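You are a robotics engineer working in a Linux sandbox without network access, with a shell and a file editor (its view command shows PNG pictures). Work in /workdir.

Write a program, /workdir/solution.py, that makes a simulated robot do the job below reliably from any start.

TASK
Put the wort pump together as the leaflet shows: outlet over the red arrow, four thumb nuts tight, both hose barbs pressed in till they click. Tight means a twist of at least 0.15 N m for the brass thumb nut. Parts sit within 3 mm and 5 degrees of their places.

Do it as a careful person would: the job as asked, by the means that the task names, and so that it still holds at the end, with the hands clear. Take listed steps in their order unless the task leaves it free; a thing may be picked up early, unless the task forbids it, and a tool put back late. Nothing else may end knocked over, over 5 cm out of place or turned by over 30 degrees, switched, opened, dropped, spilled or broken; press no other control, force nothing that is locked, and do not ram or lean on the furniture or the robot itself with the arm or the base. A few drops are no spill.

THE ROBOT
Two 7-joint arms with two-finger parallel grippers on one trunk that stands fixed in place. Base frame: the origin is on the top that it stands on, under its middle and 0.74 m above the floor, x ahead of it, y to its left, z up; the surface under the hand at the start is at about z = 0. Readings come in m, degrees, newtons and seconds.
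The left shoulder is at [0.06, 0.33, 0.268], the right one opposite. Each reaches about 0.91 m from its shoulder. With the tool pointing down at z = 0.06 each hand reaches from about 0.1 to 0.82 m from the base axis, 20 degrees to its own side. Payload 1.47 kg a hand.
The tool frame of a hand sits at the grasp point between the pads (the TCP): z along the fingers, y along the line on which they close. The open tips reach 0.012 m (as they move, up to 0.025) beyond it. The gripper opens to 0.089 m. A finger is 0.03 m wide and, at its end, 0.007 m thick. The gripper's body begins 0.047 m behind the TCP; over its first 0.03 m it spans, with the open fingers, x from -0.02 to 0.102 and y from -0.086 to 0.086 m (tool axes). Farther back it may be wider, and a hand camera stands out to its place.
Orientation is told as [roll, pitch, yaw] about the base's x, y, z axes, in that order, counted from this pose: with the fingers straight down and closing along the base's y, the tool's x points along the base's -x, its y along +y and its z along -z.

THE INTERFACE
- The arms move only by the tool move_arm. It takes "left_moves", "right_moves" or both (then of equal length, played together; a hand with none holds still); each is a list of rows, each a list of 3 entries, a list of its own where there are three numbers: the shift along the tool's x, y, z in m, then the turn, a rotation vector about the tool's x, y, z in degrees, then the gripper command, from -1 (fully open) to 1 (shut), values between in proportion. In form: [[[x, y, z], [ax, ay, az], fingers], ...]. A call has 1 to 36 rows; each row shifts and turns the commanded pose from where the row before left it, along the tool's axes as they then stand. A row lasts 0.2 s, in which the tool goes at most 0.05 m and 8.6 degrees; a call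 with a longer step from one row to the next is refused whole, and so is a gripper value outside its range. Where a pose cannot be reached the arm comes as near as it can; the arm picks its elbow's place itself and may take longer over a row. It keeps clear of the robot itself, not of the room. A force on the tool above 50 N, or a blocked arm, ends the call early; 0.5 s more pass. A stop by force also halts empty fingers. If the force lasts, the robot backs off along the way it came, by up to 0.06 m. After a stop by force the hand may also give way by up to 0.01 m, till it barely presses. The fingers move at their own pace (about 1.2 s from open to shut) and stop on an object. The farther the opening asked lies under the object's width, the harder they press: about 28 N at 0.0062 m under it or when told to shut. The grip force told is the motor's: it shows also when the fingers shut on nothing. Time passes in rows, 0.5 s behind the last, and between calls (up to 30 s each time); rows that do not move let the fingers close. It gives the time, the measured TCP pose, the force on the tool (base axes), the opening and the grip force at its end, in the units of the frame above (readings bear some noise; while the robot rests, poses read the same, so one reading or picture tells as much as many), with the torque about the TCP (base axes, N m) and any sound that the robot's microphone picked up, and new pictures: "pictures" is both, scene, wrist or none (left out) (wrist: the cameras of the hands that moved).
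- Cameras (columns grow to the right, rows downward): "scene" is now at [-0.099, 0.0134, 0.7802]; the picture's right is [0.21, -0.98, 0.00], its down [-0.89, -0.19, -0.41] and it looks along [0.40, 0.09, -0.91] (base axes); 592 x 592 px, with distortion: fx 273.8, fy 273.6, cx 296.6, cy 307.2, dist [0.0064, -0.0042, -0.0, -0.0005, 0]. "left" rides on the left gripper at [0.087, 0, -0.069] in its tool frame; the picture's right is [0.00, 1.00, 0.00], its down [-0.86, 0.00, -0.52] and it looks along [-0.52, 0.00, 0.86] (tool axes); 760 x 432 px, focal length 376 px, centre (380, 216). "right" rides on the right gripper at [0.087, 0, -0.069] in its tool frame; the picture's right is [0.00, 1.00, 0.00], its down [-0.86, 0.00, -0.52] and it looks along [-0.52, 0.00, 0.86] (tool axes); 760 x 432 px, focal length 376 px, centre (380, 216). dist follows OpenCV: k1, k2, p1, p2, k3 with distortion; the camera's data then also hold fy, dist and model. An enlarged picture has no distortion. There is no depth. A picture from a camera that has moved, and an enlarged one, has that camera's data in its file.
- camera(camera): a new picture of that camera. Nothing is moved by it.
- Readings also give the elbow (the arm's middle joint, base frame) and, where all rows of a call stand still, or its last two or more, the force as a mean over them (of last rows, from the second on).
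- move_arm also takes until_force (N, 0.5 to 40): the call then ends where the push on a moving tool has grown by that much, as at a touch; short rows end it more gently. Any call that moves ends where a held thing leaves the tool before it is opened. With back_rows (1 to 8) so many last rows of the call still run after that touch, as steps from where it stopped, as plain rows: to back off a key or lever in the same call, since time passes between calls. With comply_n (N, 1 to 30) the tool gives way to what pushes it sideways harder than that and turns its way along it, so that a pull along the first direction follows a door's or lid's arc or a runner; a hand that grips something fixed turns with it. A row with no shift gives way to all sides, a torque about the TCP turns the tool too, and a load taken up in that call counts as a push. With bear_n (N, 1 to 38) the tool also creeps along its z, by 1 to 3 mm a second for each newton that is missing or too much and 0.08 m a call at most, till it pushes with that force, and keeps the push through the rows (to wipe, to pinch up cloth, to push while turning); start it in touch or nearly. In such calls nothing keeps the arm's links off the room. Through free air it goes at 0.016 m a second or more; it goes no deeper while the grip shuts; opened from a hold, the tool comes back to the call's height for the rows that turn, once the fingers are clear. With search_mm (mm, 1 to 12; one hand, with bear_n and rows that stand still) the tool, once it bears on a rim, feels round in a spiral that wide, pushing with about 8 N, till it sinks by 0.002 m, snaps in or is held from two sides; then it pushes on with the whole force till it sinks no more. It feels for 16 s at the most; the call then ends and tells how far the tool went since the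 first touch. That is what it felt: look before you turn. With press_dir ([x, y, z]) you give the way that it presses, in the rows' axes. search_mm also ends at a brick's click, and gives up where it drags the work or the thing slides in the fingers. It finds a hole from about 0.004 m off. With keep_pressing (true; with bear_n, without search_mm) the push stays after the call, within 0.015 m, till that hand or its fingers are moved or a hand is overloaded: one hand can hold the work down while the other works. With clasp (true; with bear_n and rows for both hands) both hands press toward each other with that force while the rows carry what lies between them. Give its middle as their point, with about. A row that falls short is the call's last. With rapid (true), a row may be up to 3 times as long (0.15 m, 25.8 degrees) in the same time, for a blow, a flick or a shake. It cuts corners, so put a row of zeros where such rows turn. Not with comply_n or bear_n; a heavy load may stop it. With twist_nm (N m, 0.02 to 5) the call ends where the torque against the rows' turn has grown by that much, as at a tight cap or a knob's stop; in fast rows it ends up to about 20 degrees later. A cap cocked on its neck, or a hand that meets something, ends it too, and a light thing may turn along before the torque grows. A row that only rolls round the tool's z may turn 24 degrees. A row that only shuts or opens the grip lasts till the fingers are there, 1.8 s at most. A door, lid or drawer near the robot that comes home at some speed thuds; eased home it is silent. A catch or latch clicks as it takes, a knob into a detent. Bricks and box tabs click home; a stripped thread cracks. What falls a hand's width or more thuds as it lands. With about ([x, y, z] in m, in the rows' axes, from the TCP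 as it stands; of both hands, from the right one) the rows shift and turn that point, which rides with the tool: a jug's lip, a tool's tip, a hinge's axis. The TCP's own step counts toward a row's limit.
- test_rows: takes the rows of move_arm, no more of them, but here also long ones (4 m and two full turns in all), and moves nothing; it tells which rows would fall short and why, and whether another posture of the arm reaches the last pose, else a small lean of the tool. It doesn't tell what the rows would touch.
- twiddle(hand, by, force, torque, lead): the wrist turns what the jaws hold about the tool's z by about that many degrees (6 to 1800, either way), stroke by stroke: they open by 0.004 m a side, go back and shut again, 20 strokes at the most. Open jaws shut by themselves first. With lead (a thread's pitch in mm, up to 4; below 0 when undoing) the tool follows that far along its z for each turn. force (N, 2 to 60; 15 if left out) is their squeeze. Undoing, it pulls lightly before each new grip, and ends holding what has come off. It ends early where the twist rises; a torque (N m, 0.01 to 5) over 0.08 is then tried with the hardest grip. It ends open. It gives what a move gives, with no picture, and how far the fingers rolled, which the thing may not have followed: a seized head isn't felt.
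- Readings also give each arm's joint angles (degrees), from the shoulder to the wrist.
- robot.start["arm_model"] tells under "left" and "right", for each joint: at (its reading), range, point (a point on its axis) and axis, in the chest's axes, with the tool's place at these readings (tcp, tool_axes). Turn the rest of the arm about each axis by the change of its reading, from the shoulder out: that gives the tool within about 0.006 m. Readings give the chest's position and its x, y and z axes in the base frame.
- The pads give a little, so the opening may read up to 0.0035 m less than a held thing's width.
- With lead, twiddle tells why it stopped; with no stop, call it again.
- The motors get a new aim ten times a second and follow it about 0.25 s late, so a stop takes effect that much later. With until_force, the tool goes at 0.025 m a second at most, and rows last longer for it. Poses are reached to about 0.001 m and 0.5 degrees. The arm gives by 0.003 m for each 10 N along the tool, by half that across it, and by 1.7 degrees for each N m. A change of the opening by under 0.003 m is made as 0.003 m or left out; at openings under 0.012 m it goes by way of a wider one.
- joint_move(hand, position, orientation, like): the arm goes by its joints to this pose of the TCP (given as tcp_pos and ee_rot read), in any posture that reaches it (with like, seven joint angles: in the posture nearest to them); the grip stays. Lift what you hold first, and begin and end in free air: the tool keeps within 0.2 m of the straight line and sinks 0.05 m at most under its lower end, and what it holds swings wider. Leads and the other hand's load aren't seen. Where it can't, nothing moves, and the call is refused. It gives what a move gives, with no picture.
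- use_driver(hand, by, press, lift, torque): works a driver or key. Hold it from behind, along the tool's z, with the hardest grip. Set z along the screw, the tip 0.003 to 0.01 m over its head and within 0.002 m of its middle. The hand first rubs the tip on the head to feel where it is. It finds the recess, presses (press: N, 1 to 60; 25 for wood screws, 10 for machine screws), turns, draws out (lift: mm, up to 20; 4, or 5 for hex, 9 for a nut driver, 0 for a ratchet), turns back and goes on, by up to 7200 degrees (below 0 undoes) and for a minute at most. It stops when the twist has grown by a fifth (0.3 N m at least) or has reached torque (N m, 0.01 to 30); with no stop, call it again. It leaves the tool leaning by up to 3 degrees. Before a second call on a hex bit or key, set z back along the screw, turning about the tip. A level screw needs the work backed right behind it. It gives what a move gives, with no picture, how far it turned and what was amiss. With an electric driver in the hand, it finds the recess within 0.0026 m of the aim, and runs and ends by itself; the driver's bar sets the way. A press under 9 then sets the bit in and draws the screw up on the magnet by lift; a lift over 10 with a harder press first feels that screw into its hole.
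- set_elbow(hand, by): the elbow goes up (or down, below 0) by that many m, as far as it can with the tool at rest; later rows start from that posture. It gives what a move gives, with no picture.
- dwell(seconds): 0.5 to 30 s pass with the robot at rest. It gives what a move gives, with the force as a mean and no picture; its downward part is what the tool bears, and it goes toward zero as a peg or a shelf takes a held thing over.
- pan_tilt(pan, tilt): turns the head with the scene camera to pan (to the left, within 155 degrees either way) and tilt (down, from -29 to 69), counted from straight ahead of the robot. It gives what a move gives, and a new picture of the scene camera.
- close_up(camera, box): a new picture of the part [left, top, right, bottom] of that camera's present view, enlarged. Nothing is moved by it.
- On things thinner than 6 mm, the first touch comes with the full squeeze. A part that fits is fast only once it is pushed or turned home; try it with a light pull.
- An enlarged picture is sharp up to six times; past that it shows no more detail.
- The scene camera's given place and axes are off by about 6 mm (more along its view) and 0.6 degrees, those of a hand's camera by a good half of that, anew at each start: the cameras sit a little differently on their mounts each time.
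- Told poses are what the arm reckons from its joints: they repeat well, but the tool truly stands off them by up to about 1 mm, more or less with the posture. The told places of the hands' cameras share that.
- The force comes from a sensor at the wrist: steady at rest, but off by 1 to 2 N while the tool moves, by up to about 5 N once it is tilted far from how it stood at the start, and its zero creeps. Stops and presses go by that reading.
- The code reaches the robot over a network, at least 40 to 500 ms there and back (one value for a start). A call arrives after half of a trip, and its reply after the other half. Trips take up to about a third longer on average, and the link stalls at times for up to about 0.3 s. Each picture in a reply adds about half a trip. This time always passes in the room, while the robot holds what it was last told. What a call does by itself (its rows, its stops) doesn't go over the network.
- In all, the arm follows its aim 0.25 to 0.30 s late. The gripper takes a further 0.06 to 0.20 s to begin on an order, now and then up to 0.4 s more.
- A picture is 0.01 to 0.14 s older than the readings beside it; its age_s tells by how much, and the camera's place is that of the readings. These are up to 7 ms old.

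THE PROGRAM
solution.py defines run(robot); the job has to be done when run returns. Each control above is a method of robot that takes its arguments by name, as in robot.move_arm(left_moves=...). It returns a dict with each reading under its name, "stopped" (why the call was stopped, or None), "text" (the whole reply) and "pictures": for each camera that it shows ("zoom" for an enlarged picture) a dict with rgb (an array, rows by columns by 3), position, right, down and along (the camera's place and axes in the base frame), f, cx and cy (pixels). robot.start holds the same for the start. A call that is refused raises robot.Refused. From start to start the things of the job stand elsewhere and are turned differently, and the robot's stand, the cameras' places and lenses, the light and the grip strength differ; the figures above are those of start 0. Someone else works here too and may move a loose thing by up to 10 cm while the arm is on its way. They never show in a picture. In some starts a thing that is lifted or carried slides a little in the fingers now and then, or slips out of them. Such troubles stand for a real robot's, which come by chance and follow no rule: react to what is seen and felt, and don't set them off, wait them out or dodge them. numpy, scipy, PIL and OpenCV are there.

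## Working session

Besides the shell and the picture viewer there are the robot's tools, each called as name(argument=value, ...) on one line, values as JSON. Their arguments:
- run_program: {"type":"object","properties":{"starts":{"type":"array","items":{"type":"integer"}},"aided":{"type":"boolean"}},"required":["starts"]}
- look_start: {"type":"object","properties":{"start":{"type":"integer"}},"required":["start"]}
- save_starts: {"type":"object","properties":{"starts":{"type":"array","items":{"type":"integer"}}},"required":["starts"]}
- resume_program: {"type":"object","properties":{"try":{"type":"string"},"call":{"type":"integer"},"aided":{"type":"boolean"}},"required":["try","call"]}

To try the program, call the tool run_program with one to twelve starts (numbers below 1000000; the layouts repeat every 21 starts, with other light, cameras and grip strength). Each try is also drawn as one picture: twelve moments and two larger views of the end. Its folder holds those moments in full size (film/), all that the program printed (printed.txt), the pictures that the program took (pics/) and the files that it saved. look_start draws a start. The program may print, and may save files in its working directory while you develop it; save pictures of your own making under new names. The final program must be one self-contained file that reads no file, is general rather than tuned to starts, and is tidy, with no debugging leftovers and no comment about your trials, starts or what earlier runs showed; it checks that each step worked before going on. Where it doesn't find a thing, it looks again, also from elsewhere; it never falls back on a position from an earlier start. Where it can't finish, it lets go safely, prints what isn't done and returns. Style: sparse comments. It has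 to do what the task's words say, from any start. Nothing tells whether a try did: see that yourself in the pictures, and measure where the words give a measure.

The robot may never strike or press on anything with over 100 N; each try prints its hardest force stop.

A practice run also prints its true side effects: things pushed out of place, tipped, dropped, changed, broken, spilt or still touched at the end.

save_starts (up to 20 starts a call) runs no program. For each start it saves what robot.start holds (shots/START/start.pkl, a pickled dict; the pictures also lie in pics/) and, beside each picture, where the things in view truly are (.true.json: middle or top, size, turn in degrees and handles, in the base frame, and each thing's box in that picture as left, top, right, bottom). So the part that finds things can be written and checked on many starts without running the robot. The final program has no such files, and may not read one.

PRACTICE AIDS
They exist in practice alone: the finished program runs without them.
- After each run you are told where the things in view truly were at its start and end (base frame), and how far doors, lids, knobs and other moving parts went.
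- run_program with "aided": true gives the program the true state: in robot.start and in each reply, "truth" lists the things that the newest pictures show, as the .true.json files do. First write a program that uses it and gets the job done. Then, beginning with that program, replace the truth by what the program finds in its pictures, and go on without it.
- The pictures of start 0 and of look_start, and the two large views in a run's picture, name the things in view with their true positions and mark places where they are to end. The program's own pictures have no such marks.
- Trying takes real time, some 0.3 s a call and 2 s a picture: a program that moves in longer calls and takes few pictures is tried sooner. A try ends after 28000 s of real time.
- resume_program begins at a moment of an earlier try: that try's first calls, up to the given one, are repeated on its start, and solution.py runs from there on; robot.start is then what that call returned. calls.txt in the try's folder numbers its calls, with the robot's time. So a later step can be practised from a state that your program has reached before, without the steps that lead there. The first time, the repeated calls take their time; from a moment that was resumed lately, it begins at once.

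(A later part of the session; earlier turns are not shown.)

run_program(starts=[2], aided=true)

```text
start 2: the program ran to its end; ended at 55 s after 31 calls; force stops 0; side effects: wp housing is still touched; picture: runs/008_start2/film.png
truly, at the start (base frame, m): pump motor middle [0.332, 0.225, 0.065], turned -108.0 degrees; pump housing middle [0.356, 0.408, 0.025], turned -104.0 degrees; ceramic shaft middle [0.436, -0.088, 0.028], turned -103.0 degrees; thrust washer middle [0.382, -0.075, 0.039], turned -103.0 degrees; impeller middle [0.17, 0.086, 0.012], turned -36.0 degrees; thrust washer middle [0.329, -0.063, 0.039], turned -103.0 degrees; housing seal middle [0.377, 0.039, 0.039], turned -103.0 degrees; pump cover middle [0.349, 0.664, 0.014], turned 151.0 degrees; stud sleeve middle [0.218, 0.173, 0.009], turned 11.0 degrees; stud sleeve middle [0.382, 0.542, 0.009], turned -33.0 degrees; brass thumb nut middle [0.61, -0.112, 0.008], turned 102.0 degrees; brass thumb nut middle [0.474, 0.163, 0.008], turned 42.0 degrees; brass thumb nut middle [0.312, -0.163, 0.008], turned -137.0 degrees; brass thumb nut middle [0.407, -0.156, 0.008], turned -57.0 degrees; blue hose barb middle [0.486, 0.275, 0.011], turned 162.0 degrees; red hose barb middle [0.448, -0.22, 0.011], turned -122.0 degrees
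truly, at the end (base frame, m): pump motor middle [0.332, 0.225, 0.065], turned -108.0 degrees; pump housing middle [0.357, 0.409, 0.094], turned -104.0 degrees; thrust washer middle [0.382, -0.075, 0.039], turned -103.0 degrees; impeller middle [0.17, 0.086, 0.012], turned -36.0 degrees; thrust washer middle [0.329, -0.063, 0.039], turned -103.0 degrees; housing seal middle [0.377, 0.039, 0.039], turned -103.0 degrees; pump cover middle [0.349, 0.664, 0.014], turned 151.0 degrees; stud sleeve middle [0.218, 0.173, 0.009], turned 11.0 degrees; stud sleeve middle [0.328, 0.511, 0.009], turned 171.0 degrees; stud sleeve middle [0.382, 0.542, 0.009], turned -33.0 degrees; stud sleeve middle [0.2, 0.376, 0.009], turned 53.0 degrees; brass thumb nut middle [0.61, -0.112, 0.008], turned 102.0 degrees; brass thumb nut middle [0.474, 0.163, 0.008], turned 42.0 degrees; brass thumb nut middle [0.312, -0.163, 0.008], turned -137.0 degrees; brass thumb nut middle [0.407, -0.156, 0.008], turned -57.0 degrees; blue hose barb middle [0.486, 0.275, 0.011], turned 162.0 degrees
ERR
```

```bash
cd /workdir; ls; ls runs; wc -l src/*.py exp/*.py; tail -30 runs/008_start2/out.txt
```

```text
build.py
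exp
mont.py
pics
runs
shots
solution.py
src
start0
002_start0
003_start14
004_start14
005_start14
006_start6
007_start0
007_start12
007_start16
007_start2
007_start22
007_start24
007_start26
007_start32
007_start4
007_start6
008_start2
   145 src/10_kin.py
   212 src/20_shapes.py
   137 src/30_space.py
   220 src/40_vision.py
   142 src/45_detect.py
   247 src/50_rig.py
   188 src/60_world.py
   181 src/70_plan.py
   133 src/80_handle.py
    91 src/90_job.py
    60 exp/base.py
    52 exp/dev.py
    26 exp/e1.py
    30 exp/e2.py
    31 exp/e3.py
    20 exp/e4.py
    15 exp/e5.py
    34 exp/lib.py
     8 exp/m1.py
    50 exp/m2.py
    36 exp/m3.py
    25 exp/m4.py
    75 exp/meas.py
    32 exp/t1.py
    38 exp/t2.py
    37 exp/t3.py
    14 exp/t4.py
    29 exp/t5.py
    17 exp/t6.py
    16 exp/w.py
  2341 total
   30 move_ l t53.5 [0.3599, 0.4226, 0.0697] [0.0, 0.0, -104.1] F [0.0, -0.1, -1.3] w 0.058 27.0  left joints allow a turn about the tool's z of: [280.0, -120.0]
   31 move_ l t54.9 [0.3599, 0.4224, 0.1201] [0.0, 0.0, -104.1] F [0.2, -0.1, -1.3] w 0.058 26.9  left joints allow a turn about the tool's z of: [280.0, -160.0]
Traceback (most recent call last):
  File "solution.py", line 1761, in run
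    snapshot(g,i); dbg('=== step',i,s[0]); g.step(*s); tell()
                                           ~~~~~~^^^^
  File "solution.py", line 1691, in step
    self.insert(hand, seat, entry)
    ~~~~~~~~~~~^^^^^^^^^^^^^^^^^^^
  File "solution.py", line 1661, in insert
    self.travel(hand, way.postures[0], way.postures[1:])
    ~~~~~~~~~~~^^^^^^^^^^^^^^^^^^^^^^^^^^^^^^^^^^^^^^^^^
  File "solution.py", line 986, in travel
    self.make_way(hand, [*np.linspace(self.joints(hand), q, 6)[1:], *then])
    ~~~~~~~~~~~~~^^^^^^^^^^^^^^^^^^^^^^^^^^^^^^^^^^^^^^^^^^^^^^^^^^^^^^^^^^
  File "solution.py", line 1014, in make_way
    centres, radii = self.body(hand, np.array(postures))
                     ~~~~~~~~~^^^^^^^^^^^^^^^^^^^^^^^^^^
  File "solution.py", line 929, in body
    return arm_balls(hand.arm, self.joints(hand)[None] if q is None else q, self.balls(hand))
                                                                            ~~~~~~~~~~^^^^^^
  File "solution.py", line 924, in balls
    middle = apply(hand.hold, (0, 0, shape.height / 2))
  File "solution.py", line 53, in apply
    return np.asarray(points, float) @ T[:3, :3].T + T[:3, 3]
                                       ~^^^^^^^^
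TypeError: 'Hold' object is not subscriptable

mounts [array([ 1.82,  2.09, -4.34]), array([0., 0., 0.])]
real 85 cpu 15
```

```bash
cd /workdir; cat src/10_kin.py src/20_shapes.py src/30_space.py
```

```text
import copy
from dataclasses import dataclass

import cv2
import numpy as np
from scipy.optimize import least_squares
from scipy.sparse.csgraph import dijkstra
from scipy.spatial.transform import Rotation

HANDS = ("left", "right")
UP = np.array([0.0, 0.0, 1.0])
FINGERS_DOWN = np.diag([-1.0, 1.0, -1.0])
CAMERA_AT = np.array([0.087, 0.0, -0.069])
CAMERA_LOOK = np.array([-0.5183, 0.0, 0.8552])
FULL_OPEN = 0.089


# ---------------------------------------------------------------- geometry

def unit(v):
    v = np.asarray(v, float)
    return v / np.maximum(np.linalg.norm(v, axis=-1, keepdims=True), 1e-12)


def wrap(degrees, period=360.0):
    return (degrees + period / 2) % period - period / 2


def turn(axis, degrees):
    return Rotation.from_rotvec(np.radians(degrees) * unit(axis)).as_matrix()


def yawed(degrees):
    c, s = np.cos(np.radians(degrees)), np.sin(np.radians(degrees))
    return np.array([[c, -s, 0], [s, c, 0], [0, 0, 1.0]])


def heading(v):
    return float(np.degrees(np.arctan2(v[1], v[0])))


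def frame(R=np.eye(3), p=(0, 0, 0)):
    T = np.eye(4)
    T[:3, :3], T[:3, 3] = R, p
    return T


def shifted(T, by):
    return frame(T[:3, :3], T[:3, 3] + by)


def apply(T, points):
    return np.asarray(points, float) @ T[:3, :3].T + T[:3, 3]


def inverse(T):
    return frame(T[:3, :3].T, -T[:3, :3].T @ T[:3, 3])


def angle_between(A, B):
    return float(np.degrees(np.arccos(np.clip((np.trace(A[:3, :3].T @ B[:3, :3]) - 1) / 2, -1, 1))))


def tool_axes(yaw, lean=0.0):
    """Fingers down; a positive lean lifts the camera's side of the hand."""
    return yawed(yaw) @ FINGERS_DOWN @ turn((0, 1, 0), lean)


def tip_reach(width):
    """How far the finger tips stand out beyond the TCP at this opening."""
    return float(np.sqrt(0.055 ** 2 - (width / 2 - 0.0085) ** 2) - 0.0295)


# ---------------------------------------------------------------- kinematics

class Arm:
    """Batched forward and inverse kinematics from the robot's own arm model."""

    def __init__(self, model, chest):
        self.at = np.array(model["at"], float)
        self.low, self.high = np.array(model["range"], float).T
        self.points = np.array(model["point"], float) + chest
        self.axes = unit(model["axis"])
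        u, _, vt = np.linalg.svd(np.array(model["tool_axes"], float).T)
        self.tool = frame(u @ vt, np.array(model["tcp"]) + chest)
        self.base = self.points[0] * [1, 1, 0]
        self.sense = np.sign(self.axes[0, 2])
        self.cross = np.array([np.cross(np.eye(3), a) for a in self.axes])

    def forward(self, q):
        """Joint points, joint axes and tool frames for joint angles of shape (n, 7)."""
        delta = np.radians(np.atleast_2d(q) - self.at)
        n = len(delta)
        R, t = np.tile(np.eye(3), (n, 1, 1)), np.zeros((n, 3))
        points, axes = np.empty((n, 7, 3)), np.empty((n, 7, 3))
        for i, K in enumerate(self.cross):
            points[:, i], axes[:, i] = R @ self.points[i] + t, R @ self.axes[i]
            a = delta[:, i, None, None]
            R = R @ (np.eye(3) + np.sin(a) * K + (1 - np.cos(a)) * (K @ K))
            t = points[:, i] - R @ self.points[i]
        T = np.tile(np.eye(4), (n, 1, 1))
        T[:, :3, :3], T[:, :3, 3] = R @ self.tool[:3, :3], R @ self.tool[:3, 3] + t
        return points, axes, T

    def solve(self, goals, q, locked=None, rounds=25):
        """Joint angles near q for each goal frame, and which of them reach it."""
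        q = np.array(q, float)
        live = np.arange(len(q))
        reached = np.zeros(len(q), bool)
        for _ in range(rounds):
            points, axes, T = self.forward(q[live])
            spin = Rotation.from_matrix(goals[live, :3, :3] @ T[:, :3, :3].transpose(0, 2, 1)).as_rotvec()
            error = np.hstack([goals[live, :3, 3] - T[:, :3, 3], 0.3 * spin])
            size = np.linalg.norm(error, axis=1)
            J = np.concatenate([np.cross(axes, T[:, None, :3, 3] - points), 0.3 * axes], 2)
            if locked is not None:
                J[:, locked] = 0
            damping = (1e-5 + 0.05 * size ** 2)[:, None, None] * np.eye(6)
            step = np.degrees(J @ np.linalg.solve(J.transpose(0, 2, 1) @ J + damping, error[..., None]))[..., 0]
            step *= np.minimum(1, 25 / (np.abs(step).max(1, keepdims=True) + 1e-9))
            q[live] = np.clip(q[live] + step, self.low + 1, self.high - 1)
            reached[live] = size < 3e-4
            live = live[size >= 3e-4]
            if not len(live):
                break
        return q, reached

    def postures(self, goals, swivels):
        """Elbow-up solutions for each goal and each swivel of the upper arm: (goal index, angles)."""
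        index = np.repeat(np.arange(len(goals)), len(swivels))
        goals = np.asarray(goals)[index]
        wrist = goals[:, :3, 3] - 0.247 * goals[:, :3, 2] - self.base
        reach = np.hypot(wrist[:, 0], wrist[:, 1])
        q = np.zeros((len(goals), 7))
        q[:, 2] = np.tile(swivels, len(goals) // len(swivels))
        q[:, 0] = self.sense * np.degrees(np.arctan2(wrist[:, 1], wrist[:, 0])) - 0.8 * q[:, 2]
        q[:, 1] = np.interp(reach, (0.2, 0.45, 0.7), (-35, 5, 55))
        q[:, 3] = np.interp(reach, (0.2, 0.45, 0.7), (160, 125, 55))
        q[:, 5] = 180 - q[:, 3] - q[:, 1]
        q = np.clip(q, self.low + 1, self.high - 1)
        _, axes, T = self.forward(q)
        sine = (np.cross(T[:, :3, 1], goals[:, :3, 1]) * axes[:, 6]).sum(1)
        q[:, 6] = np.degrees(np.arctan2(sine, (T[:, :3, 1] * goals[:, :3, 1]).sum(1)))
        q, reached = self.solve(goals, q, locked=2)
        return index[reached], q[reached]


# ---------------------------------------------------------------- shapes

class Solid:
    """A box or a cylinder, given by a frame and half sizes, with or without a bore along its z."""

    def __init__(self, T, half, cylinder=False, margin=0.0, bore=0.0):
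        self.T, self.half, self.cylinder, self.margin, self.bore = T, np.asarray(half, float), cylinder, margin, bore

    def at(self, T, margin=0.0):
        return Solid(T @ self.T, self.half, self.cylinder, self.margin + margin, self.bore)

    def local(self, points):
        return (points - self.T[:3, 3]) @ self.T[:3, :3]

    def distance(self, points):
        p = self.local(points)
        x, y, z = p[..., 0], p[..., 1], np.abs(p[..., 2]) - self.half[2]
        if self.cylinder:
            x = np.hypot(x, y) - self.half[0]
            y = np.minimum(x, 0)
        else:
            x, y = np.abs(x) - self.half[0], np.abs(y) - self.half[1]
        outside = np.sqrt(np.maximum(x, 0) ** 2 + np.maximum(y, 0) ** 2 + np.maximum(z, 0) ** 2)
        distance = outside + np.minimum(np.maximum(np.maximum(x, y), z), 0)
        if self.bore:
            distance = np.maximum(distance, self.bore - np.hypot(p[..., 0], p[..., 1]))
        return distance - self.margin

    def hides(self, eye, points):
        """Which of the points this solid hides from the eye."""
        half = self.half + self.margin - np.minimum(0.0002, 0.4 * self.half)
        start = self.local(eye)
        ray = self.local(points) - start + 1e-12
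        near, far = (-half - start) / ray, (half - start) / ray
        enter, leave = np.minimum(near, far), np.maximum(near, far)
        if self.cylinder:
            a, b = (ray[:, :2] ** 2).sum(1), ray[:, :2] @ start[:2]
            square = b * b - a * (start[:2] @ start[:2] - half[0] ** 2)
            root = np.sqrt(np.maximum(square, 0))
            enter[:, 0], leave[:, 0] = (-b - root) / a, (-b + root) / a
        enter, leave = np.maximum(enter.max(1), 0), np.minimum(leave.min(1), 1)
        if not self.bore:
            return enter < leave
        widest = np.maximum(*(np.linalg.norm(start[:2] + t[:, None] * ray[:, :2], axis=1) for t in (enter, leave)))
        return (enter < leave) & (widest > self.bore + 0.0002)

    def corners(self):
        a = np.radians(np.arange(45, 405, 22.5 if self.cylinder else 90))
        ring = np.c_[np.cos(a), np.sin(a), np.ones_like(a)] * (1 if self.cylinder else (2 ** 0.5, 2 ** 0.5, 1))
        return apply(self.T, np.vstack([ring, ring * (1, 1, -1)]) * self.half)


class Balls:
    def __init__(self, centres, radii):
        self.centres, self.radii = centres, radii

    def hides(self, eye, points):
        rays, offsets = points - eye, self.centres - eye
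        t = np.clip(rays @ offsets.T / (rays ** 2).sum(1, keepdims=True), 0, 1)
        misses = np.linalg.norm(t[..., None] * rays[:, None] - offsets, axis=2)
        return ((misses < self.radii) & (t > 0)).any(1)


def box(low, high, margin=0.0, bore=0.0):
    low, high = np.array(low, float), np.array(high, float)
    return Solid(frame(p=(low + high) / 2), (high - low) / 2, False, margin, bore)


def post(radius, bottom, top, x=0.0, y=0.0, margin=0.0, bore=0.0):
    return Solid(frame(p=(x, y, (bottom + top) / 2)), (radius, radius, (top - bottom) / 2), True, margin, bore)


class Shape:
    """A part's solids and the edges that show in a picture. Sizes are given in mm."""

    def __init__(self, height, radius, symmetry=0):
        self.height, self.radius, self.symmetry = height / 1000, radius / 1000, symmetry
        self.solids, self.cones = [], []
        self.points, self.tangents = np.zeros((0, 3)), np.zeros((0, 3))
        self.spacing = float(np.clip(radius / 9, 1.2, 5))

    def _add(self, points, tangents):
        self.points = np.vstack([self.points, np.array(points) / 1000])
        self.tangents = np.vstack([self.tangents, tangents])
        return self

    def rings(self, *circles, x=0, y=0):
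        for r, z in circles:
            a = np.linspace(0, 2 * np.pi, max(14, int(2 * np.pi * r / self.spacing)), endpoint=False)
            self._add(np.c_[x + r * np.cos(a), y + r * np.sin(a), z + 0 * a], np.c_[-np.sin(a), np.cos(a), 0 * a])
        return self

    def lathe(self, *profile, x=0, y=0, bore=0, edges=True):
        for (r0, z0), (r1, z1) in zip(profile, profile[1:]):
            if z1 > z0:
                self.solids.append(post(*np.array([min(r0, r1), z0, z1, x, y]) / 1000, bore=bore / 1000))
            if edges and z1 > z0 + 2:
                self.cones.append((x, y, r0, z0, r1, z1))
        return self.rings(*profile, x=x, y=y) if edges else self

    def slab(self, x0, x1, y0, y1, z0, z1, bore=0, edges=True):
        self.solids.append(box(np.array([x0, y0, z0]) / 1000, np.array([x1, y1, z1]) / 1000, bore=bore / 1000))
        corners = np.array([(x0, y0), (x1, y0), (x1, y1), (x0, y1), (x0, y0)], float)
        for z in (z0, z1) if edges else ():
            for a, b in zip(corners, corners[1:]):
                t = np.linspace(0.04, 0.96, int(np.linalg.norm(b - a) / self.spacing))[:, None]
                self._add(np.c_[a + t * (b - a), z + 0 * t], np.tile([*unit(b - a), 0], (len(t), 1)))
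        return self

    def bolt_holes(self, *circles):
        for x, y in STUDS_MM:
            self.rings(*circles, x=x, y=y)
        return self

    def edges(self, eye):
        """Points and tangents of the edges that an eye sees, all in the part's frame."""
        points, tangents = [self.points], [self.tangents]
        for x, y, r0, z0, r1, z1 in self.cones:
            towards = eye[:2] * 1000 - (x, y)
            spread = np.arccos(min(1, r0 / max(np.linalg.norm(towards), 1e-6)))
            t = np.linspace(0.1, 0.9, max(2, int((z1 - z0) / self.spacing)))[:, None]
            for a in np.arctan2(towards[1], towards[0]) + np.array([spread, -spread]):
                p, q = (np.array([x + r * np.cos(a), y + r * np.sin(a), z]) for r, z in ((r0, z0), (r1, z1)))
                points.append((p + t * (q - p)) / 1000)
                tangents.append(np.tile(unit(q - p), (len(t), 1)))
        points, tangents = np.vstack(points), np.vstack(tangents)
        seen = ~hidden(self.solids, eye, points) & (np.abs((unit(points - eye) * tangents).sum(1)) < 0.93)
        return points[seen], tangents[seen]


def hidden(solids, eye, points):
    result = np.zeros(len(points), bool)
    for solid in solids:
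        result |= solid.hides(eye, points)
    return result


STUDS_MM = ((34, 34), (-34, -34), (34, -34), (-34, 34))


def build_shapes():
    motor = (Shape(131, 60, 360).slab(-75, 75, -60, 60, 0, 8).lathe((37, 8), (37, 78), bore=18.8, edges=False)
             .slab(-44, 44, -44, 44, 78, 88, bore=18.8).rings((18.8, 88)))
    for x, y in STUDS_MM:
        motor.lathe((3, 88), (3, 130), (2, 131), x=x, y=y)
    barb = Shape(45, 14).lathe((5.3, 0), (6.45, 1.1), (6.45, 12), (10, 12), (11, 13), (11, 23), (10, 24), (6.5, 24),
                               (5, 31), (6.5, 31), (5, 38), (6.5, 38), (4.9, 45))
    return {
        "motor": motor,
        "board": Shape(28, 110, 360).slab(-100, 100, -85, 85, 0, 28)
        .rings((7.5, 28), x=-70, y=55).rings((7.5, 28), y=55),
        "housing": Shape(50, 40, 360).lathe((18, 0), (18, 22), bore=14.5, edges=False)
        .slab(-44, 44, -44, 44, 22, 28, bore=14.5).bolt_holes((3.7, 28))
        .lathe((29, 28), (29, 40), (24.6, 40), (24.6, 46), bore=21.5).rings((21.5, 46))
        .slab(29, 52, -6.5, 6.5, 26, 39, edges=False).lathe((11, 24), (11, 49.7), x=62).rings((6.9, 49.8), x=62),
        "shaft": Shape(48, 9).lathe((3.4, 0), (4, 0.6), (4, 47.4), (3.4, 48)),
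        "washer": Shape(5, 11).lathe((10.5, 0), (11, 0.5), (11, 4.5), (10.5, 5))
        .rings((5.1, 5), (5.1, 0)),
        "impeller": Shape(23, 20).lathe((13, 0), (13, 13), (20, 13), (20, 15), (8, 15), (8, 23))
        .rings((4.6, 22.8), (4.6, 0.2)),
        "seal": Shape(6, 29).lathe((29, 0.4), (29, 5.6), bore=25).rings((25.2, 5.7)),
        "sleeve": Shape(18, 9).lathe((6.4, 0), (6.9, 0.5), (6.9, 17.5), (6.4, 18)).rings((4, 18), (4, 0)),
        "cover": Shape(28, 40, 90).slab(-44, 44, -44, 44, 0, 8).bolt_holes((3.7, 8))
        .lathe((12, 8), (12, 27.6)).rings((6.9, 27.7)),
        "nut": Shape(16, 11).lathe((8, 0), (8, 4), (10.3, 4), (11.2, 4.9), (11.2, 15.2), (10.3, 16))
        .rings((3.8, 16), (3.8, 0)),
        "red barb": barb,
        "blue barb": barb,
    }


SHAPES = build_shapes()


class Part:
    def __init__(self, kind, T):
        self.kind, self.T, self.shape = kind, T, SHAPES[kind]
        self.score = 0.0
        self.seat = None

    @property
    def middle(self):
        return apply(self.T, (0, 0, self.shape.height / 2))

    @property
    def upright(self):
        return self.T[2, 2] > 0.9

    def solids(self, margin=0.0):
        return [solid.at(self.T, margin) for solid in self.shape.solids]


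class Stack:
    """The motor with the parts on it, as one shape."""

    height, radius = SHAPES["motor"].height, SHAPES["motor"].radius

    def __init__(self, fitted):
        self.members = [(SHAPES["motor"], np.eye(4))] + [(part.shape, part.seat) for part in fitted]

    def edges(self, eye):
        solids = [[s.at(seat) for s in shape.solids] for shape, seat in self.members]
        points, tangents = [], []
        for i, (shape, seat) in enumerate(self.members):
            p, t = shape.edges(apply(inverse(seat), eye))
            p, t = apply(seat, p), t @ seat[:3, :3].T
            seen = ~hidden([s for group in solids[:i] + solids[i + 1:] for s in group], eye, p)
            points.append(p[seen])
            tangents.append(t[seen])
        return np.vstack(points), np.vstack(tangents)


# ---------------------------------------------------------------- free space

BENCH = (0.85, 1.2)
LEAFLET_WIDTH, LEAFLET_SLANT, LEAFLET_LEAN = 0.42, 0.30, 25.0
TABLE = box((-3, -3, -1), (3, 3, 0))
CLUTTER = box((-3, -3, -1), (3, 3, 0.025))
CAMERA_MAST = [post(0.056, 0, 0.07, margin=0.004), box((-0.1, -0.03, 0.07), (0.07, 0.03, 0.112), 0.003),
               post(0.038, 0.07, 0.125, x=-0.092, margin=0.003),
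               Solid(frame(turn((0, 1, 0), -13), (-0.085, 0, 0.45)), (0.034, 0.018, 0.37), margin=0.004),
               box((-0.2, -0.08, 0.72), (-0.05, 0.08, 0.9))]


def hand_balls(width, shut_to=None):
    """Balls (x, y, z, radius) in the tool frame that fill the gripper and its camera."""
    h, tip = width / 2, tip_reach(shut_to or width)
    balls = [(0, 0, -0.14, 0.046), (0.093, 0, -0.086, 0.028), (0.06, 0, -0.105, 0.018)]
    for s in (1, -1):
        balls += [(x, s * (h + 0.0035), tip - z, 0.004)
                  for x in (-0.011, -0.004, 0.004, 0.011) for z in (0.004, 0.012)]
        balls += [(x, s * (h + 0.008), tip - z, 0.009) for x in (-0.008, 0.008) for z in (0.026, 0.039)]
        balls += [(x, s * (h + 0.011), tip - 0.055, 0.013) for x in (-0.006, 0.006)]
        balls += [(0, s * (0.045 + 0.65 * h), -0.06, 0.016), (0, s * 0.026, -0.076, 0.034),
                  (0, s * 0.018, -0.11, 0.041)]
    return np.array(balls)


def finger_solids(tool, width):
    h, tip = width / 2, tip_reach(width)
    solids = []
    for s in (1, -1):
        for thick, z0, z1 in ((0.008, tip - 0.02, tip), (0.019, tip - 0.07, tip - 0.016)):
            y0, y1 = sorted((s * (h + 0.001), s * (h + thick)))
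            solids.append(box((-0.015, y0, z0), (0.015, y1, z1), 0.0008).at(tool))
    return solids


def placed_balls(tools, balls):
    tools = np.asarray(tools)
    return np.einsum("nij,mj->nmi", tools[:, :3, :3], balls[:, :3]) + tools[:, None, :3, 3]


def link_balls(arm, q):
    """Centres (n, m, 3) and radii of balls along the links, the column and upper arm first; and the tool frames."""
    points, axes, tools = arm.forward(q)
    shoulder, upper, elbow, wrist, flange = (points[:, i] for i in (0, 2, 3, 4, 6))
    fore = wrist + axes[:, 4] * ((elbow - wrist) * axes[:, 4]).sum(1, keepdims=True)
    knuckle = flange - 0.097 * tools[:, :3, 2]
    bulge = 0.07 * arm.sense * axes[:, 1]
    balls = [(shoulder * (1, 1, k), r) for k, r in ((0.0, 0.064), (0.25, 0.054), (0.5, 0.054), (0.75, 0.054))]
    balls += [(shoulder, 0.058), (shoulder + bulge, 0.062)]
    balls += [(shoulder + (upper - shoulder) * k + bulge * b, 0.056) for k, b in ((0.3, 0.95), (0.5, 0.25), (0.75, 0))]
    balls += [(elbow + s * 0.045 * axes[:, 3], 0.056) for s in (1, -1)]
    balls += [(fore + (wrist - fore) * k, 0.05) for k in (0.05, 0.25, 0.45, 0.65, 0.83)]
    balls += [(wrist + s * 0.025 * axes[:, 5], 0.048) for s in (1, -1)]
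    balls += [(knuckle, 0.048), ((knuckle + flange) / 2, 0.042)]
    return np.stack([b[0] for b in balls], 1), np.array([b[1] for b in balls]), tools


def gap_to_solids(centres, radii, solids):
    """Least gap between each row of balls and any of the solids."""
    gap = np.full(len(centres), 0.2)
    flat = centres.reshape(-1, 3)
    floor = (centres[..., 2] - radii).min(0)
    for solid in solids:
        top = solid.T[2, 3] + np.abs(solid.T[2, :3]) @ solid.half + solid.margin
        near = floor < top + 0.06
        if len(flat) and near.any():
            gap = np.minimum(gap, (solid.distance(centres[:, near]) - radii[near]).min(1))
    return gap


def gap_between(centres, radii, others, other_radii):
    square = ((centres ** 2).sum(-1)[:, :, None] + (others ** 2).sum(-1)[:, None, :]
              - 2 * centres @ others.transpose(0, 2, 1))
    return (np.sqrt(np.maximum(square, 0)) - radii[:, None] - other_radii).min((1, 2))


def arm_balls(arm, q, balls):
    links, radii, tools = link_balls(arm, q)
    return np.hstack([links, placed_balls(tools, balls)]), np.r_[radii, balls[:, 3]]


def arm_gaps(arm, q, balls, solids, other):
    """For each posture, the least gap of the links and of the hand to the solids, the other arm and itself."""
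    links, radii, tools = link_balls(arm, q)
    hand = placed_balls(tools, balls)
    link_gap = np.minimum(gap_to_solids(links[:, 4:], radii[4:], solids),
                          gap_between(links[:, 4:], radii[4:], *other))
    link_gap = np.minimum(link_gap, gap_between(links[:, -4:], radii[-4:], links[:, :7], radii[:7]) + 0.012)
    hand_gap = np.minimum(gap_to_solids(hand, balls[:, 3], solids), gap_between(hand, balls[:, 3], *other))
    return link_gap, np.minimum(hand_gap, gap_between(hand, balls[:, 3], links[:, :9], radii[:9]))


def find_route(arm, start, goal, gaps, wanted=0.025):
    """Postures that lead from start to goal by straight joint moves with room to spare, or None."""
    ends = np.array([start, goal], float)
    end_gaps = gaps(ends)

    def passable(a, b):
        q = np.linspace(a, b, max(3, int(np.abs(b - a).max() / 3) + 2))
        away = np.abs(q[:, None] - ends).max(2)
        need = np.minimum(wanted, (np.minimum(end_gaps, wanted) - 0.004 + 0.0007 * away).min(1))
        return bool((gaps(q) >= need).all())

    if passable(*ends):
        return [ends[1]]
    rng = np.random.default_rng(1)
    tools = arm.forward(ends)[2]
    offsets = np.c_[rng.normal(0, 0.06, (40, 2)), rng.uniform(0.02, 0.25, 40)]
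    goals = np.array([shifted(tools[i % 2], d) for i, d in enumerate(offsets)])
    near, reached = arm.solve(goals, ends[np.arange(40) % 2])
    free = ends[0] + rng.uniform(-0.2, 1.2, (260, 7)) * (ends[1] - ends[0])
    free[:, 0] += rng.normal(0, 25, 260)
    free[:, 1], free[:, 3] = rng.uniform(-60, 15, 260), rng.uniform(85, 150, 260)
    free[:, 4] *= 0.5
    free[:, 5] = 180 - free[:, 1] - free[:, 3]
    nodes = np.clip(np.vstack([near[reached], free]), arm.low + 3, arm.high - 3)
    nodes = np.vstack([ends, nodes[gaps(nodes) > min(wanted, end_gaps.min() + 0.01)][:140]])
    length = np.linalg.norm((nodes[:, None] - nodes) * (1, 1, 0.6, 1, 0.5, 0.5, 0.3), axis=2) + 25
    checked = set()
    for _ in range(400):
        total, before = dijkstra(length, indices=0, return_predecessors=True)
        if not np.isfinite(total[1]):
            break
        path = [1]
        while path[0]:
            path.insert(0, before[path[0]])
        for a, b in zip(path, path[1:]):
            if (a, b) not in checked and not passable(nodes[a], nodes[b]):
                length[a, b] = length[b, a] = np.inf
                break
            checked.add((a, b))
        else:
            return list(nodes[path[1:]])
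    return None
```

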